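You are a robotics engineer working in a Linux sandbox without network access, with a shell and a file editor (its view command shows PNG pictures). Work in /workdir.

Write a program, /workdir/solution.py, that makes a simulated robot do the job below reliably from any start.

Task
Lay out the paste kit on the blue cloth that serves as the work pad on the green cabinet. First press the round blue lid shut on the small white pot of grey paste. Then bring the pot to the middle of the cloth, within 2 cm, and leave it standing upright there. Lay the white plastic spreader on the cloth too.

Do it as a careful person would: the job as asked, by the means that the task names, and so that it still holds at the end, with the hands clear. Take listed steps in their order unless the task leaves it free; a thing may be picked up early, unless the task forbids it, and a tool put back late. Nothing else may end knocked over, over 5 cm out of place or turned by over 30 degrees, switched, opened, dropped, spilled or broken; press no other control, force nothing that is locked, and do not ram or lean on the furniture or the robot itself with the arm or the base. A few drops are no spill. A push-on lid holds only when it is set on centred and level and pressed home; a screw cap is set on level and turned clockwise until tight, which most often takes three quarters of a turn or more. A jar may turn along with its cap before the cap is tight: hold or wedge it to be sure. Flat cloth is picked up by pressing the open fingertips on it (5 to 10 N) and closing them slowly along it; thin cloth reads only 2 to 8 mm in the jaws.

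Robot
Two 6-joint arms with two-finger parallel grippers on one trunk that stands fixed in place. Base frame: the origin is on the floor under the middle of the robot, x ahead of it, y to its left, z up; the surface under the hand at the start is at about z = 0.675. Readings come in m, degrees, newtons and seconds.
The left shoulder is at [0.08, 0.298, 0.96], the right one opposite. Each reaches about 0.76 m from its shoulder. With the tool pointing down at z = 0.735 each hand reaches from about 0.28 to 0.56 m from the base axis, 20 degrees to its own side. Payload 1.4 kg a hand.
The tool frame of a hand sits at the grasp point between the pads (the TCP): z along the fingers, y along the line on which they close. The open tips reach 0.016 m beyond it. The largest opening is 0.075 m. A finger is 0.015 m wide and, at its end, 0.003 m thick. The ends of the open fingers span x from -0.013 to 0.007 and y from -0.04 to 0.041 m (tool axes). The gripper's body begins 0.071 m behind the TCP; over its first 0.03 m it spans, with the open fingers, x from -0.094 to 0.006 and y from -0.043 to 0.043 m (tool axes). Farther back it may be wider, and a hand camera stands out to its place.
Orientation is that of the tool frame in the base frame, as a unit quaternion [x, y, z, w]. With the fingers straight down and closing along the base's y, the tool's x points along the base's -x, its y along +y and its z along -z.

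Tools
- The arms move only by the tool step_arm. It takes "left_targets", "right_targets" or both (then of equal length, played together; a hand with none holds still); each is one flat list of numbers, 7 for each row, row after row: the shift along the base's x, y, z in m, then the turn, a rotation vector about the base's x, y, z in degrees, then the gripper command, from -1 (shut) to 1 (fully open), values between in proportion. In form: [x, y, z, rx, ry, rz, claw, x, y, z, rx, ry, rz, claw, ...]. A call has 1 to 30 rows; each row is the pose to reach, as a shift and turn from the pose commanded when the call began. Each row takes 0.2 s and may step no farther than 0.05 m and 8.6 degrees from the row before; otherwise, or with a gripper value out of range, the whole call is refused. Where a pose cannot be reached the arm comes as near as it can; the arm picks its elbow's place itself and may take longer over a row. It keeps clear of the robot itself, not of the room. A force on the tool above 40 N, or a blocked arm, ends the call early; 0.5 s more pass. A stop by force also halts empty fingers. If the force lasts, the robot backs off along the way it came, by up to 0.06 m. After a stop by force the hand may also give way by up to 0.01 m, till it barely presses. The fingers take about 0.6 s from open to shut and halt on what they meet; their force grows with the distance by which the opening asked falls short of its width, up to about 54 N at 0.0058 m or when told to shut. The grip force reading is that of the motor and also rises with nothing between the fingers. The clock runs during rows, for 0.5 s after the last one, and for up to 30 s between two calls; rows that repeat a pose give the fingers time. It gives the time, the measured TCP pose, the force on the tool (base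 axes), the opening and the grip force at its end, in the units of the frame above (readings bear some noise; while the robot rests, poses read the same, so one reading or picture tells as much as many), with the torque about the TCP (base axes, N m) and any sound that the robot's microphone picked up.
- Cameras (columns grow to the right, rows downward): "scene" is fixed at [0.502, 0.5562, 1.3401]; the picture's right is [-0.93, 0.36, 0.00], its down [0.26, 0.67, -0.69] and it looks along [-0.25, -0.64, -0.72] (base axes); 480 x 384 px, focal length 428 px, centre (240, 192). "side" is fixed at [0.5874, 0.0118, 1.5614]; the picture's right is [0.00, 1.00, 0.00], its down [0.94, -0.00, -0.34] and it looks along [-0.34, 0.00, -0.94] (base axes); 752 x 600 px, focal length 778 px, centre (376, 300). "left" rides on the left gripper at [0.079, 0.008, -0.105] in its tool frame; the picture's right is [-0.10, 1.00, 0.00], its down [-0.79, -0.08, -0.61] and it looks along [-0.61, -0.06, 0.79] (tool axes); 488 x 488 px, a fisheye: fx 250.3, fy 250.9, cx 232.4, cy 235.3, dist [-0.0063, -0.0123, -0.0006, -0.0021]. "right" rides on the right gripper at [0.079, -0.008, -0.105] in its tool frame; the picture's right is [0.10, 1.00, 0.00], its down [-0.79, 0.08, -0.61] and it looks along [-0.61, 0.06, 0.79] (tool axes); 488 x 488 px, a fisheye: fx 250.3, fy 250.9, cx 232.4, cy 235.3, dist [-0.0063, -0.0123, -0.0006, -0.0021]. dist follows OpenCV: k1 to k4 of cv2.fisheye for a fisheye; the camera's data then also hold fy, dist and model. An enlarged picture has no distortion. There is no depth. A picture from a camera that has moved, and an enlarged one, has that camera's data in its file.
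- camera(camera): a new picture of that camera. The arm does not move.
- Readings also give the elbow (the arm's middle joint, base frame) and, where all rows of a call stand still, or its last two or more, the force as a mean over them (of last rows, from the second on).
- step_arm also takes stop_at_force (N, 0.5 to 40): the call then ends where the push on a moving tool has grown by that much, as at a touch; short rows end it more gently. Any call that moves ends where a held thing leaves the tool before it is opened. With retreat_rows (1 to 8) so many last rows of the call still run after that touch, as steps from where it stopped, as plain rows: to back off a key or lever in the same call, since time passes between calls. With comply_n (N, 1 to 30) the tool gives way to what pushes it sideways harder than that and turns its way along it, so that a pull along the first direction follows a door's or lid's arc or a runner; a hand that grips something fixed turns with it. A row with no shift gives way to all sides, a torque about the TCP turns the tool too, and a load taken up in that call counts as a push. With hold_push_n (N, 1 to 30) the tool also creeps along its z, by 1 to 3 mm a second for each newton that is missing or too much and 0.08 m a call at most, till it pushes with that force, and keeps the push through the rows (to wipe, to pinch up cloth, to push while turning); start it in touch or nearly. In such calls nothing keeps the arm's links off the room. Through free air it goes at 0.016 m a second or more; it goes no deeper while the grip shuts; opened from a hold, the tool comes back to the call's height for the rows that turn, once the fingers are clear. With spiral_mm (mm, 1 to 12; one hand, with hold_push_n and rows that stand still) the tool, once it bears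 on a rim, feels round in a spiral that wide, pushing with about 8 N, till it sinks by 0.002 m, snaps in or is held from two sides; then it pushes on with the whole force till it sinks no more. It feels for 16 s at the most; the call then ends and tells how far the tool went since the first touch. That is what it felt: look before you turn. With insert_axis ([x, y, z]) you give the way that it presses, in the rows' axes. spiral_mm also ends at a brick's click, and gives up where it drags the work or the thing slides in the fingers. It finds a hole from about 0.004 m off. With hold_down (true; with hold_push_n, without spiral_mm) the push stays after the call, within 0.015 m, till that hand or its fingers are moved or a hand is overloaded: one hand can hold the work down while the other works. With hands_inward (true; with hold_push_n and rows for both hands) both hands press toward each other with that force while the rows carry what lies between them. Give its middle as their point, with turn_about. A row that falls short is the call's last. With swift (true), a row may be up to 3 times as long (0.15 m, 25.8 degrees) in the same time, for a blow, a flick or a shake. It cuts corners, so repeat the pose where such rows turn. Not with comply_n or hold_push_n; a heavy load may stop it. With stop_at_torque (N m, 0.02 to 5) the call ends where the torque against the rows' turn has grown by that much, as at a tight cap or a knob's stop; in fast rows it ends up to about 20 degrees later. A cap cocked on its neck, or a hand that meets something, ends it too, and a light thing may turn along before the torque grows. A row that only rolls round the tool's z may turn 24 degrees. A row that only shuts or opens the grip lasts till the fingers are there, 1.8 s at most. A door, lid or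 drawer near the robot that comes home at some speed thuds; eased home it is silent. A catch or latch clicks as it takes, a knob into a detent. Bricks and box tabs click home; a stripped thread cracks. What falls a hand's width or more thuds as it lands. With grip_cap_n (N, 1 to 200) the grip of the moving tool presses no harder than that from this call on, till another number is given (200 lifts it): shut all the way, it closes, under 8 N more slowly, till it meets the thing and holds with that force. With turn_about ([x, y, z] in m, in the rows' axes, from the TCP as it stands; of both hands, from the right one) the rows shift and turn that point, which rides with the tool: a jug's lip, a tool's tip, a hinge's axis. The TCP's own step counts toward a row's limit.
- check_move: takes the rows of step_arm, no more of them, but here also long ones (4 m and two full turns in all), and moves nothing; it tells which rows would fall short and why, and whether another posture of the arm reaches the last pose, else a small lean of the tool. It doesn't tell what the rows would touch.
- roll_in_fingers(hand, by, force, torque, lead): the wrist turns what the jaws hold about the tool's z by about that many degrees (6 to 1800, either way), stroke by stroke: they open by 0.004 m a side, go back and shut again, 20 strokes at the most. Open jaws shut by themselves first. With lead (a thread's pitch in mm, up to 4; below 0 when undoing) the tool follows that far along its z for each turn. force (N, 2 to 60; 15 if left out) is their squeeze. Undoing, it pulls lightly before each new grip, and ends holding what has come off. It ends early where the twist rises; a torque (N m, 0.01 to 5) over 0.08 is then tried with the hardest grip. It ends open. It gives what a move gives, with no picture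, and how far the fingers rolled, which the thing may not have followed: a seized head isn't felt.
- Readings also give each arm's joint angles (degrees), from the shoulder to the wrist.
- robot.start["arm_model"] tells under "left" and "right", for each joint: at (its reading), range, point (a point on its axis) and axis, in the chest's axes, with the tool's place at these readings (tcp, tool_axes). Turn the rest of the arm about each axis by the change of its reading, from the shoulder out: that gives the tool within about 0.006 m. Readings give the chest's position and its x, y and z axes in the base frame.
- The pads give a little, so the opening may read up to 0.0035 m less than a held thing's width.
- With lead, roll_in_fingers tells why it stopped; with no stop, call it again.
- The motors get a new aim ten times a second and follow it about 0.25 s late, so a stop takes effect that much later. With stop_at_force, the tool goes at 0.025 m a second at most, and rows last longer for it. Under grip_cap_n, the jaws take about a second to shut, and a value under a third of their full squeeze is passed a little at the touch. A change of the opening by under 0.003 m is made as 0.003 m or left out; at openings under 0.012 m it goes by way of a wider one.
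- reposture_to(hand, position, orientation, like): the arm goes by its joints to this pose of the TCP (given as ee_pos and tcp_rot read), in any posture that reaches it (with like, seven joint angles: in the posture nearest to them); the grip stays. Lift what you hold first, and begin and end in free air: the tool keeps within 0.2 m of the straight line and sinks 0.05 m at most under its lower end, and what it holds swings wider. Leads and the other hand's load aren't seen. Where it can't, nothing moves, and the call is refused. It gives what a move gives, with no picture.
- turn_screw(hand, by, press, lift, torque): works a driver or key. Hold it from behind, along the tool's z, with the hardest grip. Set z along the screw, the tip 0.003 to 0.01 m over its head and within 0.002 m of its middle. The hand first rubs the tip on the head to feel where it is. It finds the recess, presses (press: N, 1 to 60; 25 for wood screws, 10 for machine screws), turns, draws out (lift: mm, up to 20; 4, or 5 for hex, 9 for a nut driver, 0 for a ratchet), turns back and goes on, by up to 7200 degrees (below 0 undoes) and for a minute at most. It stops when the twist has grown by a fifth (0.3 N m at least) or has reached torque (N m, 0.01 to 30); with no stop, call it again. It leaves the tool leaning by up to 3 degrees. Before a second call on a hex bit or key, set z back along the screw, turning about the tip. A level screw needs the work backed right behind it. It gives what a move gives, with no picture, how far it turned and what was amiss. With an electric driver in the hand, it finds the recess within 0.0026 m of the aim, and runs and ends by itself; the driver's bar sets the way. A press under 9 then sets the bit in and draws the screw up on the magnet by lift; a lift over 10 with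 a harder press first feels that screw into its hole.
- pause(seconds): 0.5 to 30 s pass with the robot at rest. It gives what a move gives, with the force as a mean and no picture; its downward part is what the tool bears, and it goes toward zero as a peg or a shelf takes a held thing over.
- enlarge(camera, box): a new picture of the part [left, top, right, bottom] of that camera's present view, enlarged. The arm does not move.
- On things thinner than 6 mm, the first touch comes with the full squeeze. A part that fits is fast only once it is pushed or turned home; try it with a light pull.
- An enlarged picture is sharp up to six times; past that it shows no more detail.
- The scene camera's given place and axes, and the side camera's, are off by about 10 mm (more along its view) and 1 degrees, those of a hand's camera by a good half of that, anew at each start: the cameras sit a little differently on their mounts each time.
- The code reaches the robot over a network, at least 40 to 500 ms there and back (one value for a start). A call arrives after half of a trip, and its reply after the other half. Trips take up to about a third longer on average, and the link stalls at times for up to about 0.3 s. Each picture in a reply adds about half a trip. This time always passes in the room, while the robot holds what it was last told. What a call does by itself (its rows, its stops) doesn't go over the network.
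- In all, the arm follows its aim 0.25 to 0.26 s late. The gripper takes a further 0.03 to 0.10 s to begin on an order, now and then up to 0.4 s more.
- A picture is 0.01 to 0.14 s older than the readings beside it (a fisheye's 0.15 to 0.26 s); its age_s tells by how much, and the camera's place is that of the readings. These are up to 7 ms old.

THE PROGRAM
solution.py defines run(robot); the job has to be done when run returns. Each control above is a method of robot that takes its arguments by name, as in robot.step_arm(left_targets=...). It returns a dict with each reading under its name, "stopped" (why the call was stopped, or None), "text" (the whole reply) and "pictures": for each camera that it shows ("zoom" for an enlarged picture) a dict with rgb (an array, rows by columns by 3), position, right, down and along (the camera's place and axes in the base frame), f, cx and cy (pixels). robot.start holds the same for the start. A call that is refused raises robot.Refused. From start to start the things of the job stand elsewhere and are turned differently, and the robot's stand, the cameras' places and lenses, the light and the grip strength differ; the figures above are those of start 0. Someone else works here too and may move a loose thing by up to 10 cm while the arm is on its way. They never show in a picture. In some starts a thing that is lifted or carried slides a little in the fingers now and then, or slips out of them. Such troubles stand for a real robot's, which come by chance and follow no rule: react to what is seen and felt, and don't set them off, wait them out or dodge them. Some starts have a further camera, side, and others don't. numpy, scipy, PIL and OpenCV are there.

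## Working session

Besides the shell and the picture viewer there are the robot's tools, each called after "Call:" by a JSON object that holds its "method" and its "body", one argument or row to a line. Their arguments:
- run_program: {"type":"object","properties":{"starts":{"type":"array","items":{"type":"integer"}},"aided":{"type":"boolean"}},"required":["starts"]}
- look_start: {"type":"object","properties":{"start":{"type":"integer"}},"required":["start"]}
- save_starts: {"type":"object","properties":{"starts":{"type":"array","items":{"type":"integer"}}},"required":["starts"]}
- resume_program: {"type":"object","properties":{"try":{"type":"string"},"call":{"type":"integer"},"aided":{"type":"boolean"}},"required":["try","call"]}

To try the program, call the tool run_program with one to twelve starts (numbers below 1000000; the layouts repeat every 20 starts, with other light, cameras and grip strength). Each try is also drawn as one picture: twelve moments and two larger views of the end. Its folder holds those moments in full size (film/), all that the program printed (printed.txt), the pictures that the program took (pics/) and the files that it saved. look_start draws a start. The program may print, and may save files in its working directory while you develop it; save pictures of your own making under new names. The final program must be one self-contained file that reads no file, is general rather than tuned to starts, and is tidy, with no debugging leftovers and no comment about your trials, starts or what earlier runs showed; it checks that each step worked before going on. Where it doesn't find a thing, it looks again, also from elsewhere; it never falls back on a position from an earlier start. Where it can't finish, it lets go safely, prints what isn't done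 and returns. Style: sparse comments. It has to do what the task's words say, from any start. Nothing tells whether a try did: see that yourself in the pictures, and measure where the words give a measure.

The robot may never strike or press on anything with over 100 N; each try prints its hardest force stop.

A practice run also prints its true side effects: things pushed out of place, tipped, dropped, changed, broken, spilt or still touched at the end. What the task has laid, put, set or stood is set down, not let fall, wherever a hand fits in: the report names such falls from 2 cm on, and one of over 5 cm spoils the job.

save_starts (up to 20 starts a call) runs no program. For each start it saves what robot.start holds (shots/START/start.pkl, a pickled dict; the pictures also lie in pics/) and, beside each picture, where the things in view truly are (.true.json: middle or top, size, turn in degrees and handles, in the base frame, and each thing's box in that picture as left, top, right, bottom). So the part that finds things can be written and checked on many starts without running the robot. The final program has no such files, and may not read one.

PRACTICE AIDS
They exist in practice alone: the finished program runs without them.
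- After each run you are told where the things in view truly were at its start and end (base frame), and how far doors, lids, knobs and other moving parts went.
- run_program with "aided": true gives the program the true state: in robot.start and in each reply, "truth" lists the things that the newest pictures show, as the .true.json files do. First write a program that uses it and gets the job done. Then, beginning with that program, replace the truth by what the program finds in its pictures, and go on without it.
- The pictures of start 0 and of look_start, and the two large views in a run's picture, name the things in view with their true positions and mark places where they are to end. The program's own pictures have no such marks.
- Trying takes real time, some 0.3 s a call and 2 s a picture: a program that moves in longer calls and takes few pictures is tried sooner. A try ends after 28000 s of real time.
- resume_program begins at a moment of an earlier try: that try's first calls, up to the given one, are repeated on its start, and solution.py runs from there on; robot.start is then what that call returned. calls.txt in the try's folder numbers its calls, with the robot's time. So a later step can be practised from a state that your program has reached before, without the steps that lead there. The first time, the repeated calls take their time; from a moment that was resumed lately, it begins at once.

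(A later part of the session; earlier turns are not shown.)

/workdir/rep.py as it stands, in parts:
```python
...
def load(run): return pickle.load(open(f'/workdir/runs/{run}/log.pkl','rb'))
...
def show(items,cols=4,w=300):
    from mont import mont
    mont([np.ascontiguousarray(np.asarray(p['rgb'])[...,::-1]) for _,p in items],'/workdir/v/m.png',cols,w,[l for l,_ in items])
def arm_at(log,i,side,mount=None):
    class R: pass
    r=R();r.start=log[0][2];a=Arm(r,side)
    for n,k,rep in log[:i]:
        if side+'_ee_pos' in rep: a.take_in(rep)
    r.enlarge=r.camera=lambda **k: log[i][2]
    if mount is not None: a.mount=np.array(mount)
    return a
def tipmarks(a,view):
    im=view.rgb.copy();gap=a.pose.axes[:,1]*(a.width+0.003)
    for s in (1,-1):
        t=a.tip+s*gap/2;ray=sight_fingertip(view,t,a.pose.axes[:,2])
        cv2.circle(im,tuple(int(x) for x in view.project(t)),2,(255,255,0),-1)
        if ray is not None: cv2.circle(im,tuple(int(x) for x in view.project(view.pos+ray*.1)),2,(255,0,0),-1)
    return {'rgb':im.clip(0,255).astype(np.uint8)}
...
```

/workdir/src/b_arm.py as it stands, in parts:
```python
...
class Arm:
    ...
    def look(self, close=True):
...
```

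```bash
cd /workdir && cat src/b_arm.py
```

```text
# ---------------------------------------------------------------- arms

Pose = namedtuple("Pose", "at axes")

OPENING = 0.075
TIP = np.array([0.004, 0.0, 0.015])
PITCHES = range(15, 34, 2)
JOINT_PLAY = np.radians([0.13, 0.7, 0.3, 0.3, 0.22, 0.18])
LOW_MARGIN, HIGH_MARGIN = np.radians([[5, 5, 35, 5, 5, 5], [5, 5, 12, 5, 5, 5]])
JOINT_STIFFNESS = np.array([80, 80, 80, 10, 10, 10])


def tool_axes(yaw, pitch):
    """Fingers down and pitched toward `yaw`, closing across it."""
    return turn(UP, yaw) @ turn([0, 1, 0], 180 - pitch)


def shifted(pose, shift):
    return Pose(pose.at + shift, pose.axes)


def in_world(pose, thing):
    return Round(pose.at + pose.axes @ thing.base, pose.axes @ thing.axis)


def in_tool(pose, thing):
    return Round((thing.base - pose.at) @ pose.axes, thing.axis @ pose.axes)


class Chain:
    """An arm's kinematics."""

    def __init__(self, model, chest):
        self.joints = np.linalg.norm(model["axis"], axis=1) > 0.5
        self.zero = np.radians(model["at"])[self.joints]
        self.low, self.high = np.radians(model["range"])[self.joints].T
        self.points = np.array(model["point"])[self.joints] + chest
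        self.axes = unit(np.array(model["axis"])[self.joints])
        self.tool = Pose(np.array(model["tcp"]) + chest, Rotation.from_matrix(model["tool_axes"]).as_matrix().T)

    def forward(self, q):
        """The tool's pose and its Jacobian."""
        turns = Rotation.from_rotvec(self.axes * (q - self.zero)[:, None]).as_matrix()
        rotation, shift, axes, points = np.eye(3), np.zeros(3), [], []
        for axis, point, joint_turn in zip(self.axes, self.points, turns):
            axes.append(rotation @ axis)
            points.append(rotation @ point + shift)
            rotation = rotation @ joint_turn
            shift = points[-1] - rotation @ point
        at = rotation @ self.tool.at + shift
        return Pose(at, rotation @ self.tool.axes), np.hstack([np.cross(axes, at - np.array(points)), axes]).T

    def solve(self, goal, q):
        """Joint angles for a pose, or None."""
        for _ in range(40):
            pose, jacobian = self.forward(q)
            miss = np.r_[goal.at - pose.at, rotvec(goal.axes @ pose.axes.T)]
            if np.abs(miss).max() < 1e-6:
                return q
            step = np.linalg.solve(jacobian.T @ jacobian + 1e-5 * np.eye(6), jacobian.T @ miss)
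            q = np.clip(q + step * min(1.0, 0.4 / np.abs(step).max()), self.low, self.high)
        return None


class Arm:
    """One arm with its hand camera. Poses are the readings with the hand's true lean put in."""

    def __init__(self, robot, side):
        self.robot, self.side = robot, side
        self.chain = Chain(robot.start["arm_model"][side], np.array(robot.start["chest position"]))
        self.lean, self.table, self.levelled = np.eye(3), TABLE, False
        self.mount, self.mounts = np.zeros(3), []
        self.play, self.push, self.claw, self.parked = np.zeros(6), 0.0, 1.0, False
        self.load, self.load_width, self.snapped = None, None, False
        self.take_in(robot.start)
        self.aim = self.angles
        view = View(robot.start["pictures"][side])
        at, axes = self.read
        self.camera = Pose((view.pos - at) @ axes, view.axes @ axes)
        self.light = view.light
        self.box = [int(v) for v in np.tile(view.project(at + axes @ TIP), 2) + [-105, -130, 105, 80]]

    def take_in(self, reply):
        def value(name):
            return reply[f"{self.side}_{name}"]

        self.read = Pose(np.array(value("ee_pos")), Rotation.from_quat(value("tcp_rot")).as_matrix())
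        self.angles = np.radians(value("joint angles"))[self.chain.joints]
        self.width = value("grip_width")
        self.force = np.array(value("wrist_force"))  # dev

    def outward(self, point):
        return unit(flat(point - self.chain.points[0]))

    def distance(self, point):
        return span(point - self.chain.points[0])

    def bearing(self, point):
        return heading(self.outward(point))

    def on_table(self, point):
        return flat(point) + UP * self.table

    def lean_at(self, point):
        swing = turn(UP, self.bearing(point))
        return swing @ self.lean @ swing.T

    @property
    def pose(self):
        return Pose(self.read.at, self.lean_at(self.read.at) @ self.read.axes)

    @property
    def tip(self):
        return self.pose.at + self.pose.axes @ TIP

    def as_read(self, pose):
        return Pose(pose.at, self.lean_at(pose.at).T @ pose.axes)

    def tip_at(self, point, pitch, yaw=None):
        axes = tool_axes(self.bearing(point) if yaw is None else yaw, pitch)
        return Pose(point - axes @ TIP, axes)

    def reaches(self, pose):
        q = self.chain.solve(self.as_read(pose), self.chain.zero)
        return q is not None and np.all((q > self.chain.low + LOW_MARGIN) & (q < self.chain.high - HIGH_MARGIN))

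    def pitch_for(self, *points):
        """The least pitch of the hand that reaches all of these points, or else the greatest."""
        fitting = (p for p in PITCHES if all(self.reaches(self.tip_at(point, p)) for point in points))
        return next(fitting, PITCHES[-1])

    def toward(self, point, pitch):
        """The point, or as far toward it as the hand gets at this pitch."""
        steps = (point - self.outward(point) * back for back in np.arange(0, 0.2, 0.005))
        return next((step for step in steps if self.reaches(self.tip_at(step, pitch))), point)

    def follow(self, path, rubbing=True, **options):
        """Play a path of joint angles; a joint that turns is led by the play that its friction takes."""
        while len(path) > 1:
            origin, _ = self.chain.forward(path[0] + self.play)
            rows = []
            for before, q in zip(path, path[1:31]):
                if rubbing:
                    self.play = np.clip(self.play + 8 * (q - before), -JOINT_PLAY, JOINT_PLAY)
                pose, _ = self.chain.forward(q + self.play)
                rows += [*(pose.at - origin.at), *np.degrees(rotvec(pose.axes @ origin.axes.T)), self.claw]
            path = path[30:]
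            self.parked = False
            reply = self.robot.step_arm(**{f"{self.side}_targets": [float(v) for v in rows]}, **options)
            self.take_in(reply)
            self.snapped |= any("heard" in line and "snap" in line for line in reply["text"].splitlines())
            if reply["stopped"]:
                self.aim, self.play, self.push = self.angles, np.zeros(6), 0.0
            if self.load and self.width < 0.5 * self.load_width:
                name, self.load = self.load, None
                raise Trouble(f"the {name} slipped out of the fingers")
            if reply["stopped"]:
                raise Trouble(reply["stopped"])

    def move(self, goal, pace=0.024, gain=0.5):
        """Go straight to the goal, by `pace` a row, making up for a share (`gain`) of the last miss."""
        if self.push:
            self.press(self.pushed_at, 0.0)
        reached = self.chain.solve(self.read, self.angles)
        q = self.aim + gain * ((self.angles if reached is None else reached) - self.aim)
        start, goal = self.chain.forward(q)[0], self.as_read(goal)
        twist = rotvec(goal.axes @ start.axes.T)
        count = int(max(np.linalg.norm(goal.at - start.at), 0.3 * np.linalg.norm(twist)) / pace) + 1
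        path = []
        for share in np.linspace(0, 1, count + 1):
            axes = Rotation.from_rotvec(share * twist).as_matrix() @ start.axes
            q = self.chain.solve(Pose(start.at + share * (goal.at - start.at), axes), q)
            if q is None:
                raise Trouble("the place is out of reach")
            path.append(q)
        self.aim = q
        self.follow(path + [q])

    def settle(self, goal, within=0.0015, pace=0.006):
        for _ in range(5):
            self.move(goal, pace)
            if np.linalg.norm(self.pose.at - goal.at) < within:
                break
        dev.note("  settle", _ + 1, (self.pose.at - goal.at) * 1000, np.degrees(rotvec(self.pose.axes @ goal.axes.T)))  # dev

    def lower(self, goal):
        """Go down to the goal, or a little past it, till something bears the hand; then ease off."""
        for height in np.arange(self.pose.at[2] - goal.at[2] - 0.008, -0.025, -0.004):
            self.move(shifted(goal, UP * height), 0.003, gain=0)
            rest = self.pose.at[2] - goal.at[2]
            dev.note("  lower", height * 1000, (self.pose.at - goal.at) * 1000)  # dev
            if rest - height > 0.005:
                self.move(shifted(goal, UP * (rest - 0.002)), 0.003, gain=0)
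                dev.note("  eased", (self.pose.at - goal.at) * 1000)  # dev
                return
        raise Trouble("nothing was felt under the hand")

    def press(self, point, force):
        """Press straight down at a point of the tool by winding up the soft joints; False if the arm gives out."""
        pose, jacobian = self.chain.forward(self.aim)
        down = -self.lean_at(pose.at).T @ UP
        give = jacobian.T @ np.r_[down, np.cross(pose.axes @ point, down)] / JOINT_STIFFNESS
        forces = np.linspace(self.push, force, int(abs(force - self.push) / 1.5) + 2)
        self.push, self.pushed_at = force, point
        try:
            self.follow([self.aim + give * f for f in forces], rubbing=False)
        except Trouble:
            if not self.load:
                raise
            return False
        return True

    def open(self, width=OPENING):
        self.load, self.claw = None, 2 * min(width / OPENING, 1.0) - 1
        self.follow([self.angles] * 4)

    def grip(self, name, width, force):
        self.claw = -1.0
        self.follow([self.angles] * 5, grip_cap_n=force)
        dev.note("  grip", self.width)  # dev
        if abs(self.width - width) > 0.006:
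            raise Trouble(f"the fingers missed the {name}")
        self.load, self.load_width = name, self.width

    def rise(self, height):
        """Lift the fingertips to this height over the table, if they are lower."""
        if self.push:
            self.press(self.pushed_at, 0.0)
        if self.tip[2] < self.table + height - 0.005:
            self.move(shifted(self.pose, UP * (self.table + height - self.tip[2])), 0.01)

    def stand_off(self, inward=-5, distance=0.26):
        """Hold the empty hand high, swung by so many degrees toward the robot's middle."""
        shoulder = self.chain.points[0]
        self.rise(0.07)
        point = flat(shoulder) + distance * level_vector(-inward * np.sign(shoulder[1])) + UP * (TABLE + 0.24)
        self.move(self.tip_at(point, 0))

    def park(self):
        if not self.parked and not self.load:
            self.stand_off()
            self.parked = True

    def look(self, close=True):
        if close:
            picture = self.robot.enlarge(camera=self.side, box=self.box)["pictures"]["zoom"]
        else:
            picture = self.robot.camera(camera=self.side)["pictures"][self.side]
        view = View(picture, self.light)
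        axes = view.axes.T @ self.camera.axes
        self.read = Pose(view.pos - axes @ self.camera.at, axes)
        self.place(view)
        if close and self.width > 0.06:
            self.sight_fingertips(view)
        return view

    def place(self, view):
        at, axes = self.pose
        view.pos, view.axes = at + axes @ (self.camera.at + self.mount), self.camera.axes @ axes.T
        view.table = self.table

    def sight_fingertips(self, view):
        """Tell where the camera truly sits on the hand from where it sees the open fingers."""
        axes, middle = self.pose.axes, self.tip
        gap = axes[:, 1] * (self.width + 0.003)
        rays = [sight_fingertip(view, middle + s * gap / 2, axes[:, 2]) for s in (1, -1)]
        if any(ray is None for ray in rays):
            dev.note("  tips not seen")  # dev
            return
        pair = np.stack([rays[0], -rays[1]], 1)
        depths = np.linalg.lstsq(pair, gap, rcond=None)[0]
        dev.note("  tips", (self.mount + (middle - view.pos - depths @ rays / 2) @ axes) * 1000, np.linalg.norm(pair @ depths - gap) * 1000)  # dev
        if np.linalg.norm(pair @ depths - gap) < 0.0025:
            self.mounts.append(self.mount + (middle - view.pos - depths @ rays / 2) @ axes)
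            self.mount = np.median(self.mounts, 0)
            self.place(view)

    def level_by(self, thing):
        """Learn the hand's lean and the table's height from a round thing that stands on the table."""
        at, fix = self.pose.at, upright(thing.axis)
        base = at + fix @ (thing.base - at)
        most_tilt, most_step = (4, 0.010) if self.levelled else (12, 0.025)
        if angle(thing.axis, UP) > most_tilt or abs(base[2] - self.table) > most_step:
            return thing
        swing = turn(UP, self.bearing(at))
        self.lean = swing.T @ fix @ swing @ self.lean
        self.table, self.levelled = base[2], True
        return Round(base, UP)
```

```bash
cd /workdir && cat src/c_job.py src/z_dev.py build.py rep.py
```

```text
# ---------------------------------------------------------------- the job

HOVER, CARRY = 0.05, 0.028
HOOK_TILT, HOOK_GAP = 16, 0.006
SEATED = 0.014
HANDLE_WIDTH, HANDLE_OFFSET, HANDLE_OPENING = 0.010, 0.012, 0.036
POT_WALL = (POT_BELOW_LID, (FOOT, FLANK))
EDGES = {"lid": [(LID, (FOOT, BACK_RIM, FLANK))],
         "pot": [(POT, (FOOT, FLANK))],
         "shut pot": [(LID_HOME, (FOOT, BACK_RIM, FLANK)), POT_WALL]}


def find(view, name):
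    return find_spreader(view) if name == "spreader" else find_round(view, name)


def free_swings(view, point, yaw):
    """Turns of the hand about a round thing, those first that bring the open fingers down on bare ground."""
    def blocked(swing):
        spots = grid([0, OPENING / 2 + 0.002, 0], (0.009, 0.005), 0.002).reshape(-1, 3)
        spots = np.vstack([spots, -spots]) @ turn(UP, yaw + swing).T
        return round(4 * (1 - is_ground(view.at(point + spots)).mean()))

    return sorted((0, 25, -25, 50, -50, 75, -75), key=blocked)


class Job:
    def __init__(self, robot):
        self.robot = robot
        self.arms = [Arm(robot, "left"), Arm(robot, "right")]
        self.fixed = [name for name in ("side", "scene") if name in robot.start["pictures"]]
        self.places, self.cloth = {}, None
        self.grasp, self.taken_from = None, None

    # ---- looking

    def park(self, but=None):
        for arm in self.arms:
            if arm is not but:
                arm.park()

    def views(self, first=None):
        """Pictures of the worktop: from the hand at work, the fixed cameras, then hands that move about."""
        if first:
            yield first.look(close=False)
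            if first.load:
                self.carry_back(first)
        self.park()
        for name in self.fixed:
            yield View(self.robot.camera(camera=name)["pictures"][name])
        for arm in self.arms:
            yield arm.look(close=False)
        for arm in self.arms:
            if not arm.load:
                for inward, distance in ((35, 0.28), (15, 0.38), (45, 0.38)):
                    arm.stand_off(inward, distance)
                    yield arm.look(close=False)
                arm.park()

    def search(self, name, arm=None):
        for view in self.views(arm):
            found = find(view, name)
            if found is not None:
                dev.note("search", name, getattr(found, "middle", found), dev.true(name))  # dev
                self.park(but=arm) if arm else None
                return found
        raise Trouble(f"the {name} is nowhere to be seen")

    def survey(self, name):
        """Place the cloth and a round thing together, from the pictures that show both."""
        sightings = []
        for count, view in enumerate(self.views(), 1):
            cloth = find_cloth(view)
            view.table += CLOTH_THICK * (name == "shut pot")
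            place = find_round(view, name)
            if cloth and place is not None:
                sightings.append((cloth, place, cloth.weight * (1.0 if count <= len(self.fixed) else 0.2)))
                dev.note("survey", count, name, (cloth.middle - place) * 1000, cloth.weight, "true", (dev.true("cloth") - dev.true(name)) * 1000)  # dev
            if count >= len(self.fixed) and sum(weight for _, _, weight in sightings) > 0.15:
                break
        if not sightings:
            raise Trouble(f"no picture shows both the cloth and the {name}")
        cloths, places, weights = zip(*sightings)
        self.cloth = cloths[np.argmax(weights)]._replace(middle=np.average([c.middle for c in cloths], 0, weights))
        left_at = self.places.get(name)
        self.places[name] = np.average(places, 0, weights)
        if left_at is not None:
            self.anchor(name, left_at)
        return self.places[name]

    def anchor(self, name, place):
        """Take the cameras' error out of the cloth's place, once a hand has measured the thing seen with it."""
        error = flat(place - self.places[name])
        if span(error) < 0.045:
            self.cloth = self.cloth._replace(middle=self.cloth.middle + error)
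            self.places[name] = self.places[name] + error
        dev.note("anchor", name, error * 1000, "cloth off", (self.cloth.middle - dev.true("cloth")) * 1000)  # dev

    def measure(self, arm, view, name, near):
        """The exact pose of a round thing that stands near a point, or None."""
        guess = find_round(view, name, near, 0.07)
        if guess is None:
            dev.note("  measure: not found", name)  # dev
            return None
        lean = 1e-3 if name == "pot" else 0.03 if arm.levelled else 0.1
        thing, share = fit_round(view, Round(guess, UP), EDGES[name], lean)
        dev.note("  measure", name, (thing.base - dev.true(name)) * 1000, np.degrees(thing.axis[:2]), share, "from", (guess - thing.base) * 1000)  # dev
        if share < 0.45 or not -0.02 < thing.base[2] - arm.table < 0.035:
            return None
        if name == "lid" or not arm.levelled:
            thing = arm.level_by(thing)
            arm.place(view)
        return thing

    def measure_grasp(self, arm, view):
        """See how the lid, or the shut pot, now sits in the fingers."""
        expected = in_world(arm.pose, self.grasp)
        for reaches in ((8, 4, 3), (35, 20, 10, 5, 3, 3)):
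            thing, share = fit_round(view, expected, EDGES[arm.load], 0.1, reaches)
            dev.note("  grasp", (thing.base - expected.base) * 1000, np.degrees(thing.axis - expected.axis), share)  # dev
            if share > 0.55:
                self.grasp = in_tool(arm.pose, thing)
                return thing
        raise Trouble(f"the {arm.load} does not sit in the fingers as it should")

    # ---- handling

    def arm_for(self, source, target):
        def effort(arm):
            can = arm.reaches(arm.tip_at(source, arm.pitch_for(source)))
            return not can, max(arm.distance(source), arm.distance(target))

        arm = min(self.arms, key=effort)
        self.park(but=arm)
        return arm

    def pick_round(self, arm, name, *later):
        """Take the lid or the shut pot by the lid's sides, pitched so as to reach the later places too."""
        place, swing = arm.on_table(self.places[name]), None
        grip_height = SHAPES[name][-1].bottom + 0.002

        def grip_point():
            return place + UP * grip_height - level_vector(arm.bearing(place) + (swing or 0)) * 0.003

        for _ in range(10):
            pitch = arm.pitch_for(place, *later)
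            if swing is None:
                arm.rise(HOVER + grip_height)
                arm.move(arm.tip_at(arm.toward(grip_point() + UP * HOVER, pitch), pitch))
            else:
                arm.settle(arm.tip_at(grip_point(), pitch, arm.bearing(place) + swing))
            view = arm.look()
            thing = self.measure(arm, view, name, place)
            if thing is None:
                arm.rise(HOVER + grip_height)
                place, swing = arm.on_table(self.search(name, arm)), None
                continue
            place = thing.base
            miss = grip_point() - arm.tip
            dev.note("pick", name, pitch, swing, miss * 1000, "true", (dev.true(name) - arm.tip) * 1000)  # dev
            if swing is None:
                if span(miss) < 0.02 and arm.mounts:
                    swings = free_swings(view, place, arm.bearing(place))
                    swing = next((s for s in swings if arm.reaches(arm.tip_at(place, pitch, arm.bearing(place) + s))), 0)
            elif span(miss) > 0.01:
                swing = None
            elif span(miss) < 0.0035 and abs(miss[2]) < 0.002:
                self.anchor(name, place)
                del self.places[name]
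                base, axis = in_tool(arm.pose, thing)
                self.grasp, self.taken_from = Round(base * [1, 0, 1], axis), arm.pose
                arm.grip(name, 2 * LID.radius - 0.001, 40)
                arm.move(shifted(arm.pose, UP * CARRY), 0.01)
                return
        raise Trouble(f"the hand did not get to the {name}")

    def held_pitch(self):
        return angle(self.grasp.axis, -UP)

    def holding_at(self, arm, base, tilt=0.0):
        """The pose that puts the held round thing here, level or with its near edge tilted down."""
        axes = tool_axes(arm.bearing(base), self.held_pitch())
        axes = turn(np.cross(arm.outward(base), UP), tilt) @ upright(axes @ self.grasp.axis) @ axes
        return Pose(base - axes @ self.grasp.base, axes)

    def put_down(self, arm, goal, opening):
        arm.settle(shifted(goal, UP * 0.012), 0.002, 0.01)
        arm.lower(goal)
        arm.open(opening)
        arm.move(shifted(arm.pose, UP * HOVER), 0.008)

    def carry_back(self, arm):
        over = shifted(self.taken_from, UP * CARRY)
        arm.rise(over.at[2] - arm.table - 0.015)
        arm.move(over, 0.015)

    def let_go(self):
        """Set down whatever is held where it came from, and lift the hands."""
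        for arm in self.arms:
            if arm.parked:
                continue
            if arm.load:
                with self.trying():
                    self.carry_back(arm)
                    arm.lower(self.taken_from)
            with self.trying():
                arm.open(max(arm.width + 0.02, HANDLE_OPENING))
                arm.rise(0.08)
                arm.open()

    @contextlib.contextmanager
    def trying(self):
        try:
            yield
        except (Trouble, self.robot.Refused) as trouble:
            print(f"Trouble: {trouble}")
            dev.note("TROUBLE", trouble)  # dev

    def attempt(self, step):
        for _ in range(5):
            with self.trying():
                step()
                return True
            self.let_go()
        return False

    # ---- first step: the lid

    def shut_pot(self):
        lid = self.survey("lid")
        if "pot" not in self.places:
            self.places["pot"] = self.search("pot")
        arm = self.arm_for(lid, self.places["pot"])
        self.pick_round(arm, "lid", self.places["pot"], self.cloth.middle)
        if span(lid - self.places["pot"]) < 0.045 and self.pot_hangs_on(arm):
            return
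        for _ in range(4):
            if self.hook_lid_on(arm, self.hover_over_pot(arm)):
                self.press_lid(arm)
            arm.rise(0.038)
            if self.pot_hangs_on(arm):
                return
        raise Trouble("the lid did not go home")

    def hook_pose(self, arm, pot, height, ahead, tilt=HOOK_TILT):
        """The held lid's near edge at this height on the pot, and this much beyond the centred place."""
        outward = arm.outward(pot)
        edge = pot + outward * (ahead - LID.radius) + UP * height
        return self.holding_at(arm, edge + turn(np.cross(outward, UP), tilt) @ outward * LID.radius, tilt)

    def hover_over_pot(self, arm):
        """Bring the lid, tilted, just over the pot's rim; gives the pot's foot."""
        pot, sure = arm.on_table(self.places["pot"]), False
        for _ in range(8):
            if sure:
                arm.settle(self.hook_pose(arm, pot, 0.026, -HOOK_GAP))
            else:
                arm.rise(CARRY + 0.006)
                arm.move(self.hook_pose(arm, pot, 0.031, 0.005), 0.015)
            view = arm.look()
            self.measure_grasp(arm, view)
            thing = self.measure(arm, view, "pot", pot)
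            if thing is None:
                self.places["pot"] = self.search("pot", arm)
                pot, sure = arm.on_table(self.places["pot"]), False
                continue
            self.places["pot"] = pot = thing.base
            miss = self.hook_pose(arm, pot, 0.026, -HOOK_GAP).at - arm.pose.at
            dev.note("hover", miss * 1000, dev.gap())  # dev
            if np.linalg.norm(miss) < 0.004:
                return pot
            sure = span(miss) < 0.025
        raise Trouble("the lid did not get over the pot")

    def hook_lid_on(self, arm, pot):
        """Catch the pot's rim in the lid's low edge, so that the pot centres itself, and level the lid."""
        arm.settle(self.hook_pose(arm, pot, 0.016, -HOOK_GAP), 0.002, 0.002)
        dev.note("hook down", dev.gap())  # dev
        arm.move(self.hook_pose(arm, pot, 0.016, 0.004), 0.002)
        dev.note("hook swept", (arm.pose.at - self.hook_pose(arm, pot, 0.016, 0.004).at) * 1000, dev.gap())  # dev
        arm.move(self.hook_pose(arm, pot, SEATED - 0.001, 0.010, 0), 0.004)
        dev.note("hook level", (arm.pose.at - self.hook_pose(arm, pot, SEATED, 0.01, 0).at) * 1000, dev.gap())  # dev
        arm.press(self.grasp.base, 3)
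        view = arm.look()
        lid = self.measure_grasp(arm, view)
        thing, share = fit_round(view, Round(flat(lid.base) + UP * pot[2], UP), [POT_WALL], 1e-3)
        gap = lid.base - thing.base
        dev.note("seated?", gap * 1000, share, np.degrees(lid.axis[:2]), dev.gap(), arm.snapped)  # dev
        if share < 0.5:
            return False
        self.places["pot"] = thing.base
        return gap[2] < SEATED + 0.0025 and span(gap) < 0.004

    def press_lid(self, arm):
        """Press ever harder till the lid snaps; an arm that gives out first draws the pot nearer."""
        arm.snapped = False
        for _ in range(2):
            for force in range(9, 31, 3):
                pressed = arm.press(self.grasp.base, force)
                dev.note("press", force, arm.snapped, arm.force, dev.gap())  # dev
                if arm.snapped or (pressed and force == 30):
                    return
                if not pressed:
                    break
            arm.move(shifted(arm.pose, -arm.outward(arm.tip) * 0.04), 0.005)
            self.places["pot"] = arm.on_table(in_world(arm.pose, self.grasp).base)

    def pot_hangs_on(self, arm):
        """The lid is home if the pot has come up with it."""
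        view = arm.look()
        lid = self.measure_grasp(arm, view)
        pot = Round(lid.base - lid.axis * LID_HOME.bottom, lid.axis)
        fitted, share = fit_round(view, pot, [POT_WALL], 1e-3, (6, 3, 3))
        dev.note("follows?", (fitted.base - pot.base) * 1000, share, dev.gap())  # dev
        if share < 0.5 or np.linalg.norm(fitted.base - pot.base) > 0.004 or pot.base[2] < arm.table + 0.008:
            return False
        arm.load, self.grasp = "shut pot", in_tool(arm.pose, pot)
        self.taken_from = self.holding_at(arm, arm.on_table(pot.base))
        return True

    # ---- second step: the pot

    def centre_pot(self):
        for arm in self.arms:
            if arm.load:
                self.stand_pot(arm)
        for tolerance in (0.010, 0.012, 0.015, 0.015):
            pot = self.survey("shut pot")
            if span(self.cloth.middle - pot) < tolerance:
                return
            arm = self.arm_for(pot, self.cloth.middle)
            self.pick_round(arm, "shut pot", self.cloth.middle)
            self.stand_pot(arm)
        raise Trouble("the pot did not get to the middle of the cloth")

    def stand_pot(self, arm):
        """Set the pot down on the cloth's middle, or as near to it as this arm gets."""
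        goal = arm.toward(arm.on_table(self.cloth.middle) + UP * CLOTH_THICK, self.held_pitch())
        arm.move(self.holding_at(arm, goal + UP * (CARRY - CLOTH_THICK)), 0.015)
        with self.trying():
            self.measure_grasp(arm, arm.look())
        self.put_down(arm, self.holding_at(arm, goal - arm.outward(goal) * 0.003), OPENING)
        pot = self.measure(arm, arm.look(), "shut pot", goal)
        if pot is None or angle(pot.axis, UP) > 10:
            raise Trouble("the pot is not seen to stand")
        self.places["shut pot"] = pot.base

    # ---- third step: the spreader

    def lay_spreader(self):
        stick = self.search("spreader")
        if stick.on_cloth:
            return
        arm = self.arm_for(stick.middle, stick.middle)
        spot = self.spot_for_spreader(arm, stick.middle)
        self.pick_spreader(arm, stick.middle, arm.pitch_for(spot))
        pitch = angle(arm.pose.axes[:, 2], -UP)
        spot = arm.toward(arm.on_table(spot) + UP * CLOTH_THICK, pitch)
        arm.move(arm.tip_at(spot + UP * (CARRY - CLOTH_THICK), pitch), 0.015)
        self.put_down(arm, arm.tip_at(spot, pitch), HANDLE_OPENING - 0.01)
        arm.open()
        if not self.search("spreader", arm).on_cloth:
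            raise Trouble("the spreader does not lie wholly on the cloth")

    def spot_for_spreader(self, arm, source):
        """A place on the cloth that is clear of its edges and of the pot, and easy to reach."""
        def merit(spot):
            body = spot + np.linspace(-1, 1, 9)[:, None] * arm.outward(spot) * (SPREADER_LENGTH / 2 + HANDLE_OFFSET)
            from_edges = CLOTH_SIDE / 2 - np.abs((body - self.cloth.middle) @ self.cloth.axes.T).max()
            from_pot = np.linalg.norm(flat(body - self.places["shut pot"]), axis=1).min() - LID.radius - 0.015
            return min(from_edges, from_pot, 0.04) - max(arm.distance(spot) - 0.57, 0) - 0.05 * span(spot - source)

        return max(grid(self.cloth.middle, CLOTH_SIDE / 2, 0.01).reshape(-1, 3), key=merit)

    def handle_grasp(self, arm, stick, pitch):
        """The hand at the spreader's handle, closing across it, or as nearly so as it can."""
        point = stick.middle - stick.along * HANDLE_OFFSET
        bearing = arm.bearing(point)
        swing = (heading(stick.along) - bearing + 90) % 180 - 90
        for skew, lean in itertools.product((0, 15, 30), (pitch, PITCHES[-1], 0)):
            pose = arm.tip_at(point, lean, bearing + swing - skew * np.sign(swing))
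            if arm.reaches(pose):
                return pose
        raise Trouble("the spreader is out of reach")

    def pick_spreader(self, arm, place, pitch):
        goal = None
        for _ in range(8):
            if goal is None:
                point = arm.on_table(place) + UP * (HOVER + 0.02)
                arm.move(arm.tip_at(arm.toward(point, PITCHES[-1]), arm.pitch_for(point)))
                stick = find_spreader(arm.look(close=False), place, 0.13)
            else:
                arm.move(shifted(goal, UP * 0.035))
                stick = find_spreader(arm.look(), place)
            if stick is None:
                place, goal = self.search("spreader", arm).middle, None
                continue
            place, close, goal = stick.middle, goal is not None, self.handle_grasp(arm, stick, pitch)
            dev.note("spreader", (stick.middle - dev.true("spreader")) * 1000, heading(stick.along), dev.truth.get("plastic paste spreader", {}).get("yaw"), (goal.at - arm.pose.at) * 1000, np.degrees(rotvec(goal.axes @ arm.pose.axes.T)))  # dev
            if close and span(goal.at - arm.pose.at) < 0.01 and angle(goal.axes[:, 1], arm.pose.axes[:, 1]) < 8:
                arm.open(HANDLE_OPENING)
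                arm.settle(shifted(goal, UP * 0.012), 0.002)
                arm.lower(goal)
                self.taken_from = arm.pose
                arm.grip("spreader", HANDLE_WIDTH, 25)
                arm.move(shifted(arm.pose, UP * CARRY), 0.01)
                return
        raise Trouble("the hand did not get to the spreader")


def run(robot):
    job = Job(robot)
    steps = [(job.shut_pot, "press the lid shut"), (job.centre_pot, "stand the pot on the middle of the cloth"),
             (job.lay_spreader, "lay the spreader on the cloth"), (job.centre_pot, "check the pot's place")]
    while steps and job.attempt(steps[0][0]):
        steps.pop(0)
    with job.trying():
        job.park()
    print("Not done: " + "; ".join(what for _, what in steps) if steps else "Done.")


import pickle
class Dev:
    NAMES = {"lid": "paste pot lid", "pot": "thermal paste pot", "shut pot": "thermal paste pot", "spreader": "plastic paste spreader", "cloth": "microfibre cloth"}
    def __init__(self): self.truth = {}; self.log = []; self.t = 0
    def take(self, r):
        for t in (r.get("truth") or []): self.truth[t["name"]] = t
        self.t = r.get("time_s", self.t)
    def true(self, name):
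        t = self.truth.get(self.NAMES[name])
        if t is None: return np.full(3, np.nan)
        return np.array(t["centre"]) - UP * (t["size"][2] / 2 if "size" in t else 0)
    def gap(self):
        l, p = self.truth.get("paste pot lid"), self.truth.get("thermal paste pot")
        if not l or not p: return ""
        return f"| true lid-pot {np.round((self.true('lid') - self.true('pot')) * 1000).astype(int)} tilt {l['tilt']} {p['tilt']} pot {p['centre']}"
    def note(self, *a):
        def f(x):
            if isinstance(x, np.ndarray): return np.array2string(x, precision=1 if np.nanmax(np.abs(np.r_[x.ravel(), 0])) > 0.95 else 3, suppress_small=True)
            if isinstance(x, float): return f"{x:.3g}"
            return str(x)
        with open("notes.txt", "a") as o: print(f"[{len(self.log) - 1} {self.t}]", *map(f, a), file=o)
dev = Dev()
class Proxy:
    def __init__(self, robot):
        self.robot, self.start, self.Refused = robot, robot.start, robot.Refused
        dev.take(robot.start); dev.log.append(("start", {}, robot.start))
    def __getattr__(self, name):
        def call(**k):
            r = getattr(self.robot, name)(**k); dev.take(r); dev.log.append((name, k, r))
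            h = [l for l in r["text"].splitlines() if "heard" in l]
            if h or r["stopped"]: dev.note("   !!", h, r["stopped"])
            return r
        return call
real_run = run
def run(robot):
    try: real_run(Proxy(robot))
    finally: pickle.dump(dev.log, open("log.pkl", "wb"))
import sys
dev = len(sys.argv) > 1
s = ''.join(open(f'/workdir/src/{n}.py').read() for n in ['a_vision','b_arm','c_job'] + ['z_dev']*dev)
if not dev: s = ''.join(l for l in s.splitlines(True) if not l.rstrip().endswith('# dev'))
compile(s,'solution.py','exec')
open('/workdir/solution.py','w').write(s)
print(len(s.splitlines()),'lines')
"""helpers to replay logged pictures"""
import pickle,sys,glob
from solution import *
np.set_printoptions(precision=3,suppress=True,linewidth=200)
def load(run): return pickle.load(open(f'/workdir/runs/{run}/log.pkl','rb'))
def pics(log): return [(i,n,list(r['pictures'].values())[0]) for i,(n,k,r) in enumerate(log) if i and r.get('pictures')]
def show(items,cols=4,w=300):
    from mont import mont
    mont([np.ascontiguousarray(np.asarray(p['rgb'])[...,::-1]) for _,p in items],'/workdir/v/m.png',cols,w,[l for l,_ in items])
def arm_at(log,i,side,mount=None):
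    class R: pass
    r=R();r.start=log[0][2];a=Arm(r,side)
    for n,k,rep in log[:i]:
        if side+'_ee_pos' in rep: a.take_in(rep)
    r.enlarge=r.camera=lambda **k: log[i][2]
    if mount is not None: a.mount=np.array(mount)
    return a
def tipmarks(a,view):
    im=view.rgb.copy();gap=a.pose.axes[:,1]*(a.width+0.003)
    for s in (1,-1):
        t=a.tip+s*gap/2;ray=sight_fingertip(view,t,a.pose.axes[:,2])
        cv2.circle(im,tuple(int(x) for x in view.project(t)),2,(255,255,0),-1)
        if ray is not None: cv2.circle(im,tuple(int(x) for x in view.project(view.pos+ray*.1)),2,(255,0,0),-1)
    return {'rgb':im.clip(0,255).astype(np.uint8)}
dev.note=lambda *a:None
```

```bash
cd /workdir && ls runs && cat runs/010_start3/notes.txt | cut -c1-220 | head -70
```

```text
002_start0
003_start0
004_start0
005_start0
006_start0
007_start0
008_start0
009_start1
009_start19
009_start4
009_start7
010_start13
010_start2
010_start3
010_start4
010_start5
010_start6
[3 5.8] survey 1 lid [   9.9 -230.8    4. ] 1 true [  11. -231.    3.]
[4 5.8] survey 2 lid [  11. -238.    4.] 0.206 true [  11. -231.    3.]
[5 5.8] search pot [0.533 0.268 0.675] [0.534 0.258 0.675]
[7 10.0]   tips [-0.3 -8.1 -5.9] 0.59
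[7 10.0]   measure lid [ 1.  -0.6 -2.6] [ 1.6 -0.8] 0.978 from [-2.4  1.   2.6]
[7 10.0] pick lid 15 None [  3.4  -8.8 -51.5] true [  3.3  -8.2 -51.2]
[8 12.8]   settle 1 [-0.776 -0.691  0.304] [ 0.092 -0.028  0.353]
[9 12.8]   tips [-0.8 -9.1 -2.2] 2.39
[9 12.8]   measure lid [ 3.5 -2.2 -3.9] [-0.236  0.403] 0.913 from [-2.9  0.9  1.6]
[9 12.8] pick lid 15 0 [ 0.5  0.1 -2.1] true [-0.1  1.2 -0.2]
[14 18.1]   settle 5 [-0.3  0.8  1.7] [0.289 0.124 0.14 ]
[15 18.1]   tips [-0.4 -8.7 -4. ] 0.814
[15 18.1]   measure lid [ 3.6 -0.6 -4.5] [0.143 0.198] 0.935 from [-1.3  0.5  0.5]
[15 18.1] pick lid 15 0 [-0.3  0.4 -2.2] true [-1.1 -0.   0.3]
[20 23.3]   settle 5 [-0.3 -0.2  2.2] [ 0.043  0.17  -0.024]
[21 23.3]   tips [-0.8 -9.  -2.8] 1.27
[21 23.3]   measure lid [ 3.9 -0.8 -5.4] [-0.057 -0.05 ] 0.902 from [-2.2  0.5  0.9]
[21 23.3] pick lid 15 0 [ 0.   0.1 -3.1] true [-1.  -0.1  0.3]
[26 28.6]   settle 5 [-0.5 -0.1  2.8] [0.105 0.209 0.013]
[27 28.6]   tips [-0.6 -9.  -3. ] 1.62
[27 28.6]   measure lid [ 4.  -1.1 -6.2] [-0.075 -0.025] 0.924 from [-2.   0.3  0.8]
[27 28.6] pick lid 15 0 [ 0.1 -0.1 -3.5] true [-1.  -0.   0.7]
[32 33.8]   settle 5 [-0.4  0.4  2.6] [0.175 0.153 0.063]
[33 33.8]   tips [-0.2 -8.6 -4.6] 0.328
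[33 33.8]   measure lid [ 3.7 -0.5 -5.9] [0.082 0.072] 0.913 from [-0.759  0.243 -0.224]
[33 33.8] pick lid 15 0 [-0.2  0.1 -2.8] true [-1.1 -0.5  1.2]
[38 39.0]   settle 5 [-0.2 -0.1  2.2] [0.007 0.111 0.067]
[39 39.0]   tips not seen
[39 39.0]   measure lid [ 3.8 -0.4 -6.2] [0.039 0.07 ] 0.913 from [-1.2  0.4  0.3]
[39 39.0] pick lid 15 0 [-0.2  0.1 -2.9] true [-1.1 -0.5  1.3]
[44 44.2]   settle 5 [-0.2 -0.1  2.4] [-0.035  0.091  0.039]
[45 44.2]   tips [ 0.4 -8.3 -5.7] 0.491
[45 44.2]   measure lid [ 3.9 -0.1 -6.2] [-0.07  -0.069] 0.913 from [-1.2  0.6 -0. ]
[45 44.2] pick lid 15 0 [-0.4  0.2 -2.6] true [-1.4 -0.6  1.6]
[50 49.5]   settle 5 [-0.4 -0.3  1.9] [-0.104  0.161  0.008]
[51 49.5]   tips [-0.1 -8.6 -4.8] 0.267
[51 49.5]   measure lid [ 3.7 -0.2 -6.2] [ 0.02  -0.066] 0.924 from [-1.2  0.6 -0. ]
[51 49.5] pick lid 15 0 [-0.5  0.3 -2.3] true [-1.4 -0.5  1.9]
[53 51.7]   settle 2 [-0.2 -0.2  1.5] [0.389 0.048 0.105]
[54 51.7]   tips [ 0.3 -8.4 -4.7] 1.51
[54 51.7]   measure lid [ 3.6  0.  -5.8] [0.024 0.055] 0.891 from [-1.   0.6 -0.4]
[54 51.7] pick lid 15 0 [-0.6  0.4 -1.6] true [-1.3 -0.6  2.2]
[54 51.7] anchor lid [ 2.8 -6.2 -0. ] cloth off [ 2.6 -1.   1. ]
[55 52.9]    !! [] stopped in row 1 (left hand): the force on the tool passed its limit at 40 N (the readings are from after the stop); the commanded pose is now the measured one
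[55 52.9] TROUBLE stopped in row 1 (left hand): the force on the tool passed its limit at 40 N (the readings are from after the stop); the commanded pose is now the measured one
[60 60.9] survey 1 lid [   9.9 -230.8    4. ] 1 true [  11. -231.    3.]
[61 60.9] survey 2 lid [  11.2 -238.1    4. ] 0.207 true [  11. -231.    3.]
[63 64.8]   tips [-0.3 -8.1 -5.8] 0.602
[63 64.8]   measure lid [ 2.8 -1.3 -3.5] [ 0.14  -0.322] 0.946 from [ 1.1 -0.6 -2.3]
[63 64.8] pick lid 15 None [  0.8  -7.1 -47.1] true [  0.7  -6.4 -45.6]
[65 68.5]   settle 2 [-0.3  0.2  1.4] [-0.15   0.165  0.056]
[66 68.5]   tips [-0.9 -9.2 -1.4] 2.88
[66 68.5]   measure lid [ 2.7 -2.2 -3.9] [-0.263  0.114] 0.924 from [-2.7  1.3  0.4]
[66 68.5] pick lid 15 0 [-0.1 -0.8 -2. ] true [ 0.096  0.437 -0.034]
[66 68.5] anchor lid [ 1.8 -8.4 -0. ] cloth off [ 1.7 -3.2  1. ]
[67 70.9]   grip 0.0476
[71 75.9]   grasp [ 1.6 -0.6 -2.2] [10.1 -0.5  1.9] 0.522
[71 75.9]   grasp [-5.9  0.  -1. ] [1.2 0.1 0.3] 0.891
[71 75.9]   measure pot [ 2.7  1.5 -3.1] [-0.009 -0.019] 0.958 from [-0.696 -0.493 -0.789]
[71 75.9] hover [-1.4 -6.6 -3. ] | true lid-pot [-9  8 36] tilt 15 0 pot [0.534, 0.258, 0.685]
[72 77.3]   settle 1 [-0.339 -0.792 -0.847] [-0.114 -0.055  0.191]
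[73 77.3]   grasp [-0.147 -0.013  0.073] [ 0.136 -0.231  0.045] 0.902
[73 77.3]   measure pot [ 3.1 -1.1 -2.5] [-0.007 -0.022] 0.958 from [ 8.  -0.9 -0.6]
[73 77.3] hover [ 0.2 -1.9  0.7] | true lid-pot [-10   3  33] tilt 16 0 pot [0.534, 0.258, 0.685]
[74 79.3]   settle 1 [-0.3 -1.   0.5] [ 0.009 -0.02   0.049]
[74 79.3] hook down | true lid-pot [-9  0 25] tilt 16 0 pot [0.534, 0.258, 0.685]
[75 81.4] hook swept [-0.9  0.5 -1.4] | true lid-pot [-2  0 23] tilt 16 0 pot [0.536, 0.257, 0.685]
[76 86.4] hook level [-0.6 -1.2 -0. ] | true lid-pot [ 0  0 15] tilt 0 0 pot [0.544, 0.256, 0.685]
[78 87.6]   grasp [ 0.057 -0.002 -0.056] [-0.004  0.273  0.   ] 0.891
[78 87.6] seated? [ 1.3 -0.2 12.9] 0.833 [0.496 0.051] | true lid-pot [ 0  0 14] tilt 0 0 pot [0.544, 0.256, 0.685] False
```

```bash
cd /workdir && cat runs/010_start4/notes.txt | cut -c1-200 | sed -n 30,130p
```

```text
[32 46.4]   grasp [-0.51   0.404 -0.246] [ 0.895 -0.743 -0.017] 0.679
[36 50.6]   settle 4 [0.324 0.304 0.001] [-0.129  0.042  0.034]
[37 52.0]   lower 4 [ 1.1 -0.9  8.2]
[38 53.2]   lower 0.000972 [ 0.3 -0.4  3.5]
[39 54.4]   lower -4 [ 1.7 -1.9  2.3]
[40 55.5]   eased [ 1.5 -1.2  3.1]
[43 59.1]   tips [ 4.6 -2.7 -1.9] 0.702
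[43 59.1]   measure shut pot [0.6 0.2 1.9] [ 0.599 -0.572] 0.921 from [ 4.1 -3.7 -4. ]
[45 64.5] survey 1 shut pot [ 36.1 -38.7   0. ] 1 true [ 35. -38.  -2.]
[46 64.5] anchor shut pot [-2.9  5.2  0. ] cloth off [ 1.6 -0.5  1. ]
[48 68.6]   tips [13.2 -7.4 -2.3] 1.58
[48 68.6]   measure shut pot [ 7.3 14.5  3.3] [-2.7 -2.9] 0.829 from [ 7.1  5.  -8.3]
[48 68.6] pick shut pot 15 None [  2.1  11.6 -43.3] true [  1.1   1.9 -60.6]
[49 71.3]   settle 1 [-1.2 -0.  -0.2] [-0.012  0.273 -0.031]
[50 71.3]   tips [10.2 -8.3  7.3] 7.87
[50 71.3]   measure: not found shut pot
[52 73.4] search shut pot [ 0.523 -0.111  0.682] [ 0.516 -0.123  0.68 ]
[54 74.7]   tips [13.5 -7.3 -2.7] 1.63
[54 74.7]   measure shut pot [ 4.2 10.1  3.7] [-0.139 -0.048] 0.814 from [ 0.4  0.7 -1.4]
[54 74.7] pick shut pot 15 None [ -3.3  -1.3 -51.3] true [ -4.7 -10.3 -70. ]
[55 77.5]   settle 1 [0.219 0.112 0.613] [ 0.106 -0.166 -0.173]
[56 77.5]   tips [12.5 -7.8  1.9] 5.03
[56 77.5]   measure: not found shut pot
[58 79.5] search shut pot [ 0.523 -0.111  0.682] [ 0.516 -0.123  0.68 ]
[60 80.7]   tips [13.4 -7.3 -2.7] 1.54
[60 80.7]   measure shut pot [ 3.7 11.4  3.7] [-0.165 -0.049] 0.821 from [ 0.4  1.  -1.4]
[60 80.7] pick shut pot 15 None [ -2.2  -0.4 -49.6] true [ -3.2 -10.7 -68.4]
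[65 87.4]   settle 5 [-2.1 -0.1 -2. ] [-0.042  0.268  0.12 ]
[66 87.4]   tips [11.7 -7.8  3.9] 6.15
[66 87.4]   measure: not found shut pot
[68 89.4] search shut pot [ 0.523 -0.111  0.682] [ 0.516 -0.123  0.68 ]
[70 90.6]   tips [13.2 -7.3 -2.2] 1.43
[70 90.6]   measure shut pot [ 4.5 10.   3.6] [-0.049 -0.155] 0.807 from [ 0.7  0.7 -1.3]
[70 90.6] pick shut pot 15 None [ -2.5  -1.7 -51.2] true [ -4.3 -10.6 -69.8]
[73 95.4]   settle 3 [ 0.475  0.401 -0.504] [-0.061  0.035 -0.047]
[74 95.4]   tips [12.2 -7.8  2.4] 5.11
[74 95.4]   measure: not found shut pot
[76 97.4] search shut pot [ 0.523 -0.113  0.682] [ 0.516 -0.123  0.68 ]
[78 98.7]   tips [13.3 -7.3 -2.3] 1.52
[78 98.7]   measure shut pot [5.6 9.1 5.1] [-0.193 -0.262] 0.829 from [ 2.3  1.4 -2.8]
[78 98.7] pick shut pot 15 None [ -0.5  -0.3 -45.8] true [ -3.3  -8.3 -65.9]
[83 105.2]   settle 5 [-0.272  0.197 -0.434] [-0.154  0.019 -0.029]
[84 105.2]   tips [12.  -7.7  2.4] 4.99
[84 105.2]   measure: not found shut pot
[86 107.2] search shut pot [ 0.522 -0.112  0.682] [ 0.516 -0.123  0.68 ]
[86 107.2] TROUBLE the hand did not get to the shut pot
[91 114.5] survey 1 shut pot [ 36.1 -38.7   0. ] 1 true [ 35. -38.  -2.]
[92 114.5] anchor shut pot [-2.9  5.2  0. ] cloth off [ 1.6 -0.5  1. ]
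[94 118.5]   tips [13.3 -7.3 -2.5] 1.54
[94 118.5]   measure shut pot [ 3.5 10.9  3.7] [-0.113  0.001] 0.843 from [ 1.   1.  -1.5]
[94 118.5] pick shut pot 15 None [  2.   11.4 -50.3] true [  1.3   1.7 -69. ]
[95 121.4]   settle 1 [ 0.49  -0.138  0.837] [ 0.013  0.165 -0.057]
[96 121.4]   tips [11.7 -7.7  2.8] 5.06
[96 121.4]   measure: not found shut pot
[98 123.3] search shut pot [ 0.522 -0.111  0.682] [ 0.516 -0.123  0.68 ]
[100 124.5]   tips [13.4 -7.3 -2.5] 1.54
[100 124.5]   measure shut pot [ 4.6 10.4  4.6] [-0.138 -0.192] 0.814 from [ 1.4  1.5 -2.3]
[100 124.5] pick shut pot 15 None [ -2.8  -1.2 -49.2] true [ -4.6 -10.4 -68.8]
[101 127.4]   settle 1 [-0.3 -0.2  1.5] [ 0.365 -0.36  -0.029]
[102 127.4]   tips [12.  -7.9  2.7] 5.01
[102 127.4]   measure: not found shut pot
[104 129.4] search shut pot [ 0.523 -0.111  0.682] [ 0.516 -0.123  0.68 ]
[106 130.6]   tips [13.1 -7.3 -2.3] 1.45
[106 130.6]   measure shut pot [ 3.7 10.9  3.7] [-0.073 -0.047] 0.836 from [ 0.6  1.2 -1.4]
[106 130.6] pick shut pot 15 None [  0.   -0.1 -47.7] true [ -0.9  -9.9 -66.5]
[111 137.3]   settle 5 [ 0.606 -0.483  0.46 ] [ 0.058 -0.055 -0.055]
[112 137.3]   tips [12.1 -7.8  2.5] 5.3
[112 137.3]   measure: not found shut pot
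[114 139.3] search shut pot [ 0.523 -0.111  0.682] [ 0.516 -0.123  0.68 ]
[116 140.5]   tips [13.1 -7.3 -2.2] 1.45
[116 140.5]   measure shut pot [ 4.  11.2  3.3] [-0.057 -0.153] 0.814 from [ 0.1  0.6 -1. ]
[116 140.5] pick shut pot 15 None [ -4.4  -2.  -52.1] true [ -5.6 -12.  -70.4]
[117 143.4]   settle 1 [-0.066  0.739  0.569] [ 0.176 -0.169  0.072]
[118 143.4]   tips [10.5 -8.4  7.3] 7.83
[118 143.4]   measure: not found shut pot
[120 145.3] search shut pot [ 0.523 -0.111  0.682] [ 0.516 -0.123  0.68 ]
[122 146.6]   tips [13.3 -7.3 -2.5] 1.54
[122 146.6]   measure shut pot [4.5 9.7 3.9] [-0.004 -0.122] 0.829 from [ 0.3  1.5 -1.7]
[122 146.6] pick shut pot 15 None [ -0.1  -0.4 -47.1] true [ -1.9  -9.  -66. ]
[125 151.2]   settle 3 [ 0.351 -0.079 -0.359] [ 0.099 -0.288  0.244]
[126 151.2]   tips [12.3 -7.8  1.8] 4.78
[126 151.2]   measure: not found shut pot
[128 153.1] search shut pot [ 0.523 -0.111  0.682] [ 0.516 -0.123  0.68 ]
[128 153.1] TROUBLE the hand did not get to the shut pot
[133 160.5] survey 1 shut pot [ 36.1 -38.7   0. ] 1 true [ 35. -38.  -2.]
[134 160.5] anchor shut pot [-2.9  5.2  0. ] cloth off [ 1.6 -0.5  1. ]
[136 164.6]   tips [13.4 -7.3 -2.5] 1.54
[136 164.6]   measure shut pot [ 3.3 10.8  3.8] [-0.114  0.111] 0.829 from [ 1.   0.8 -1.5]
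[136 164.6] pick shut pot 15 None [  0.2  11.  -48.5] true [ -0.3   1.3 -67.3]
[138 168.4]   settle 2 [ 0.  -1.  -0.5] [-0.074  0.035 -0.072]
[139 168.4]   tips [12.3 -7.8  1.7] 4.78
[139 168.4]   measure: not found shut pot
[141 170.4] search shut pot [ 0.523 -0.111  0.682] [ 0.516 -0.123  0.68 ]
[143 171.7]   tips [13.4 -7.3 -2.6] 1.54
[143 171.7]   measure shut pot [ 3.7 11.5  3.9] [-0.145 -0.149] 0.814 from [ 0.7  0.9 -1.6]
[143 171.7] pick shut pot 15 None [ -3.9  -0.7 -50.8] true [ -4.8 -11.  -69.7]
[146 176.5]   settle 3 [-1.2  0.2 -0.4] [-0.175  0.357  0.103]
[147 176.5]   tips [12.4 -7.7  1.3] 4.44
[147 176.5]   measure: not found shut pot
[149 178.4] search shut pot [ 0.522 -0.111  0.682] [ 0.516 -0.123  0.68 ]
[151 179.7]   tips [13.4 -7.2 -2.6] 1.54
```

```bash
cd /workdir && cat > t6.py <<'E'
from rep import *
log=load('010_start4')
items=[]
for i in (48,50,54,56):
    a=arm_at(log,i,'right',[0.013,-0.007,-0.002]); a.table=0.683
    v=a.look()
    print(i,v.light,a.light,np.median(v.rgb.reshape(-1,3),0))
    items.append((str(i),tipmarks(a,v)))
show(items,4,400)
E
python3 t6.py
```

```text
48 230.0 182.0 [ 47.  82. 158.]
50 182.0 182.0 [ 53.  90. 172.]
54 238.0 182.0 [ 51.  86. 162.]
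56 182.0 182.0 [ 58.  99. 186.]
```

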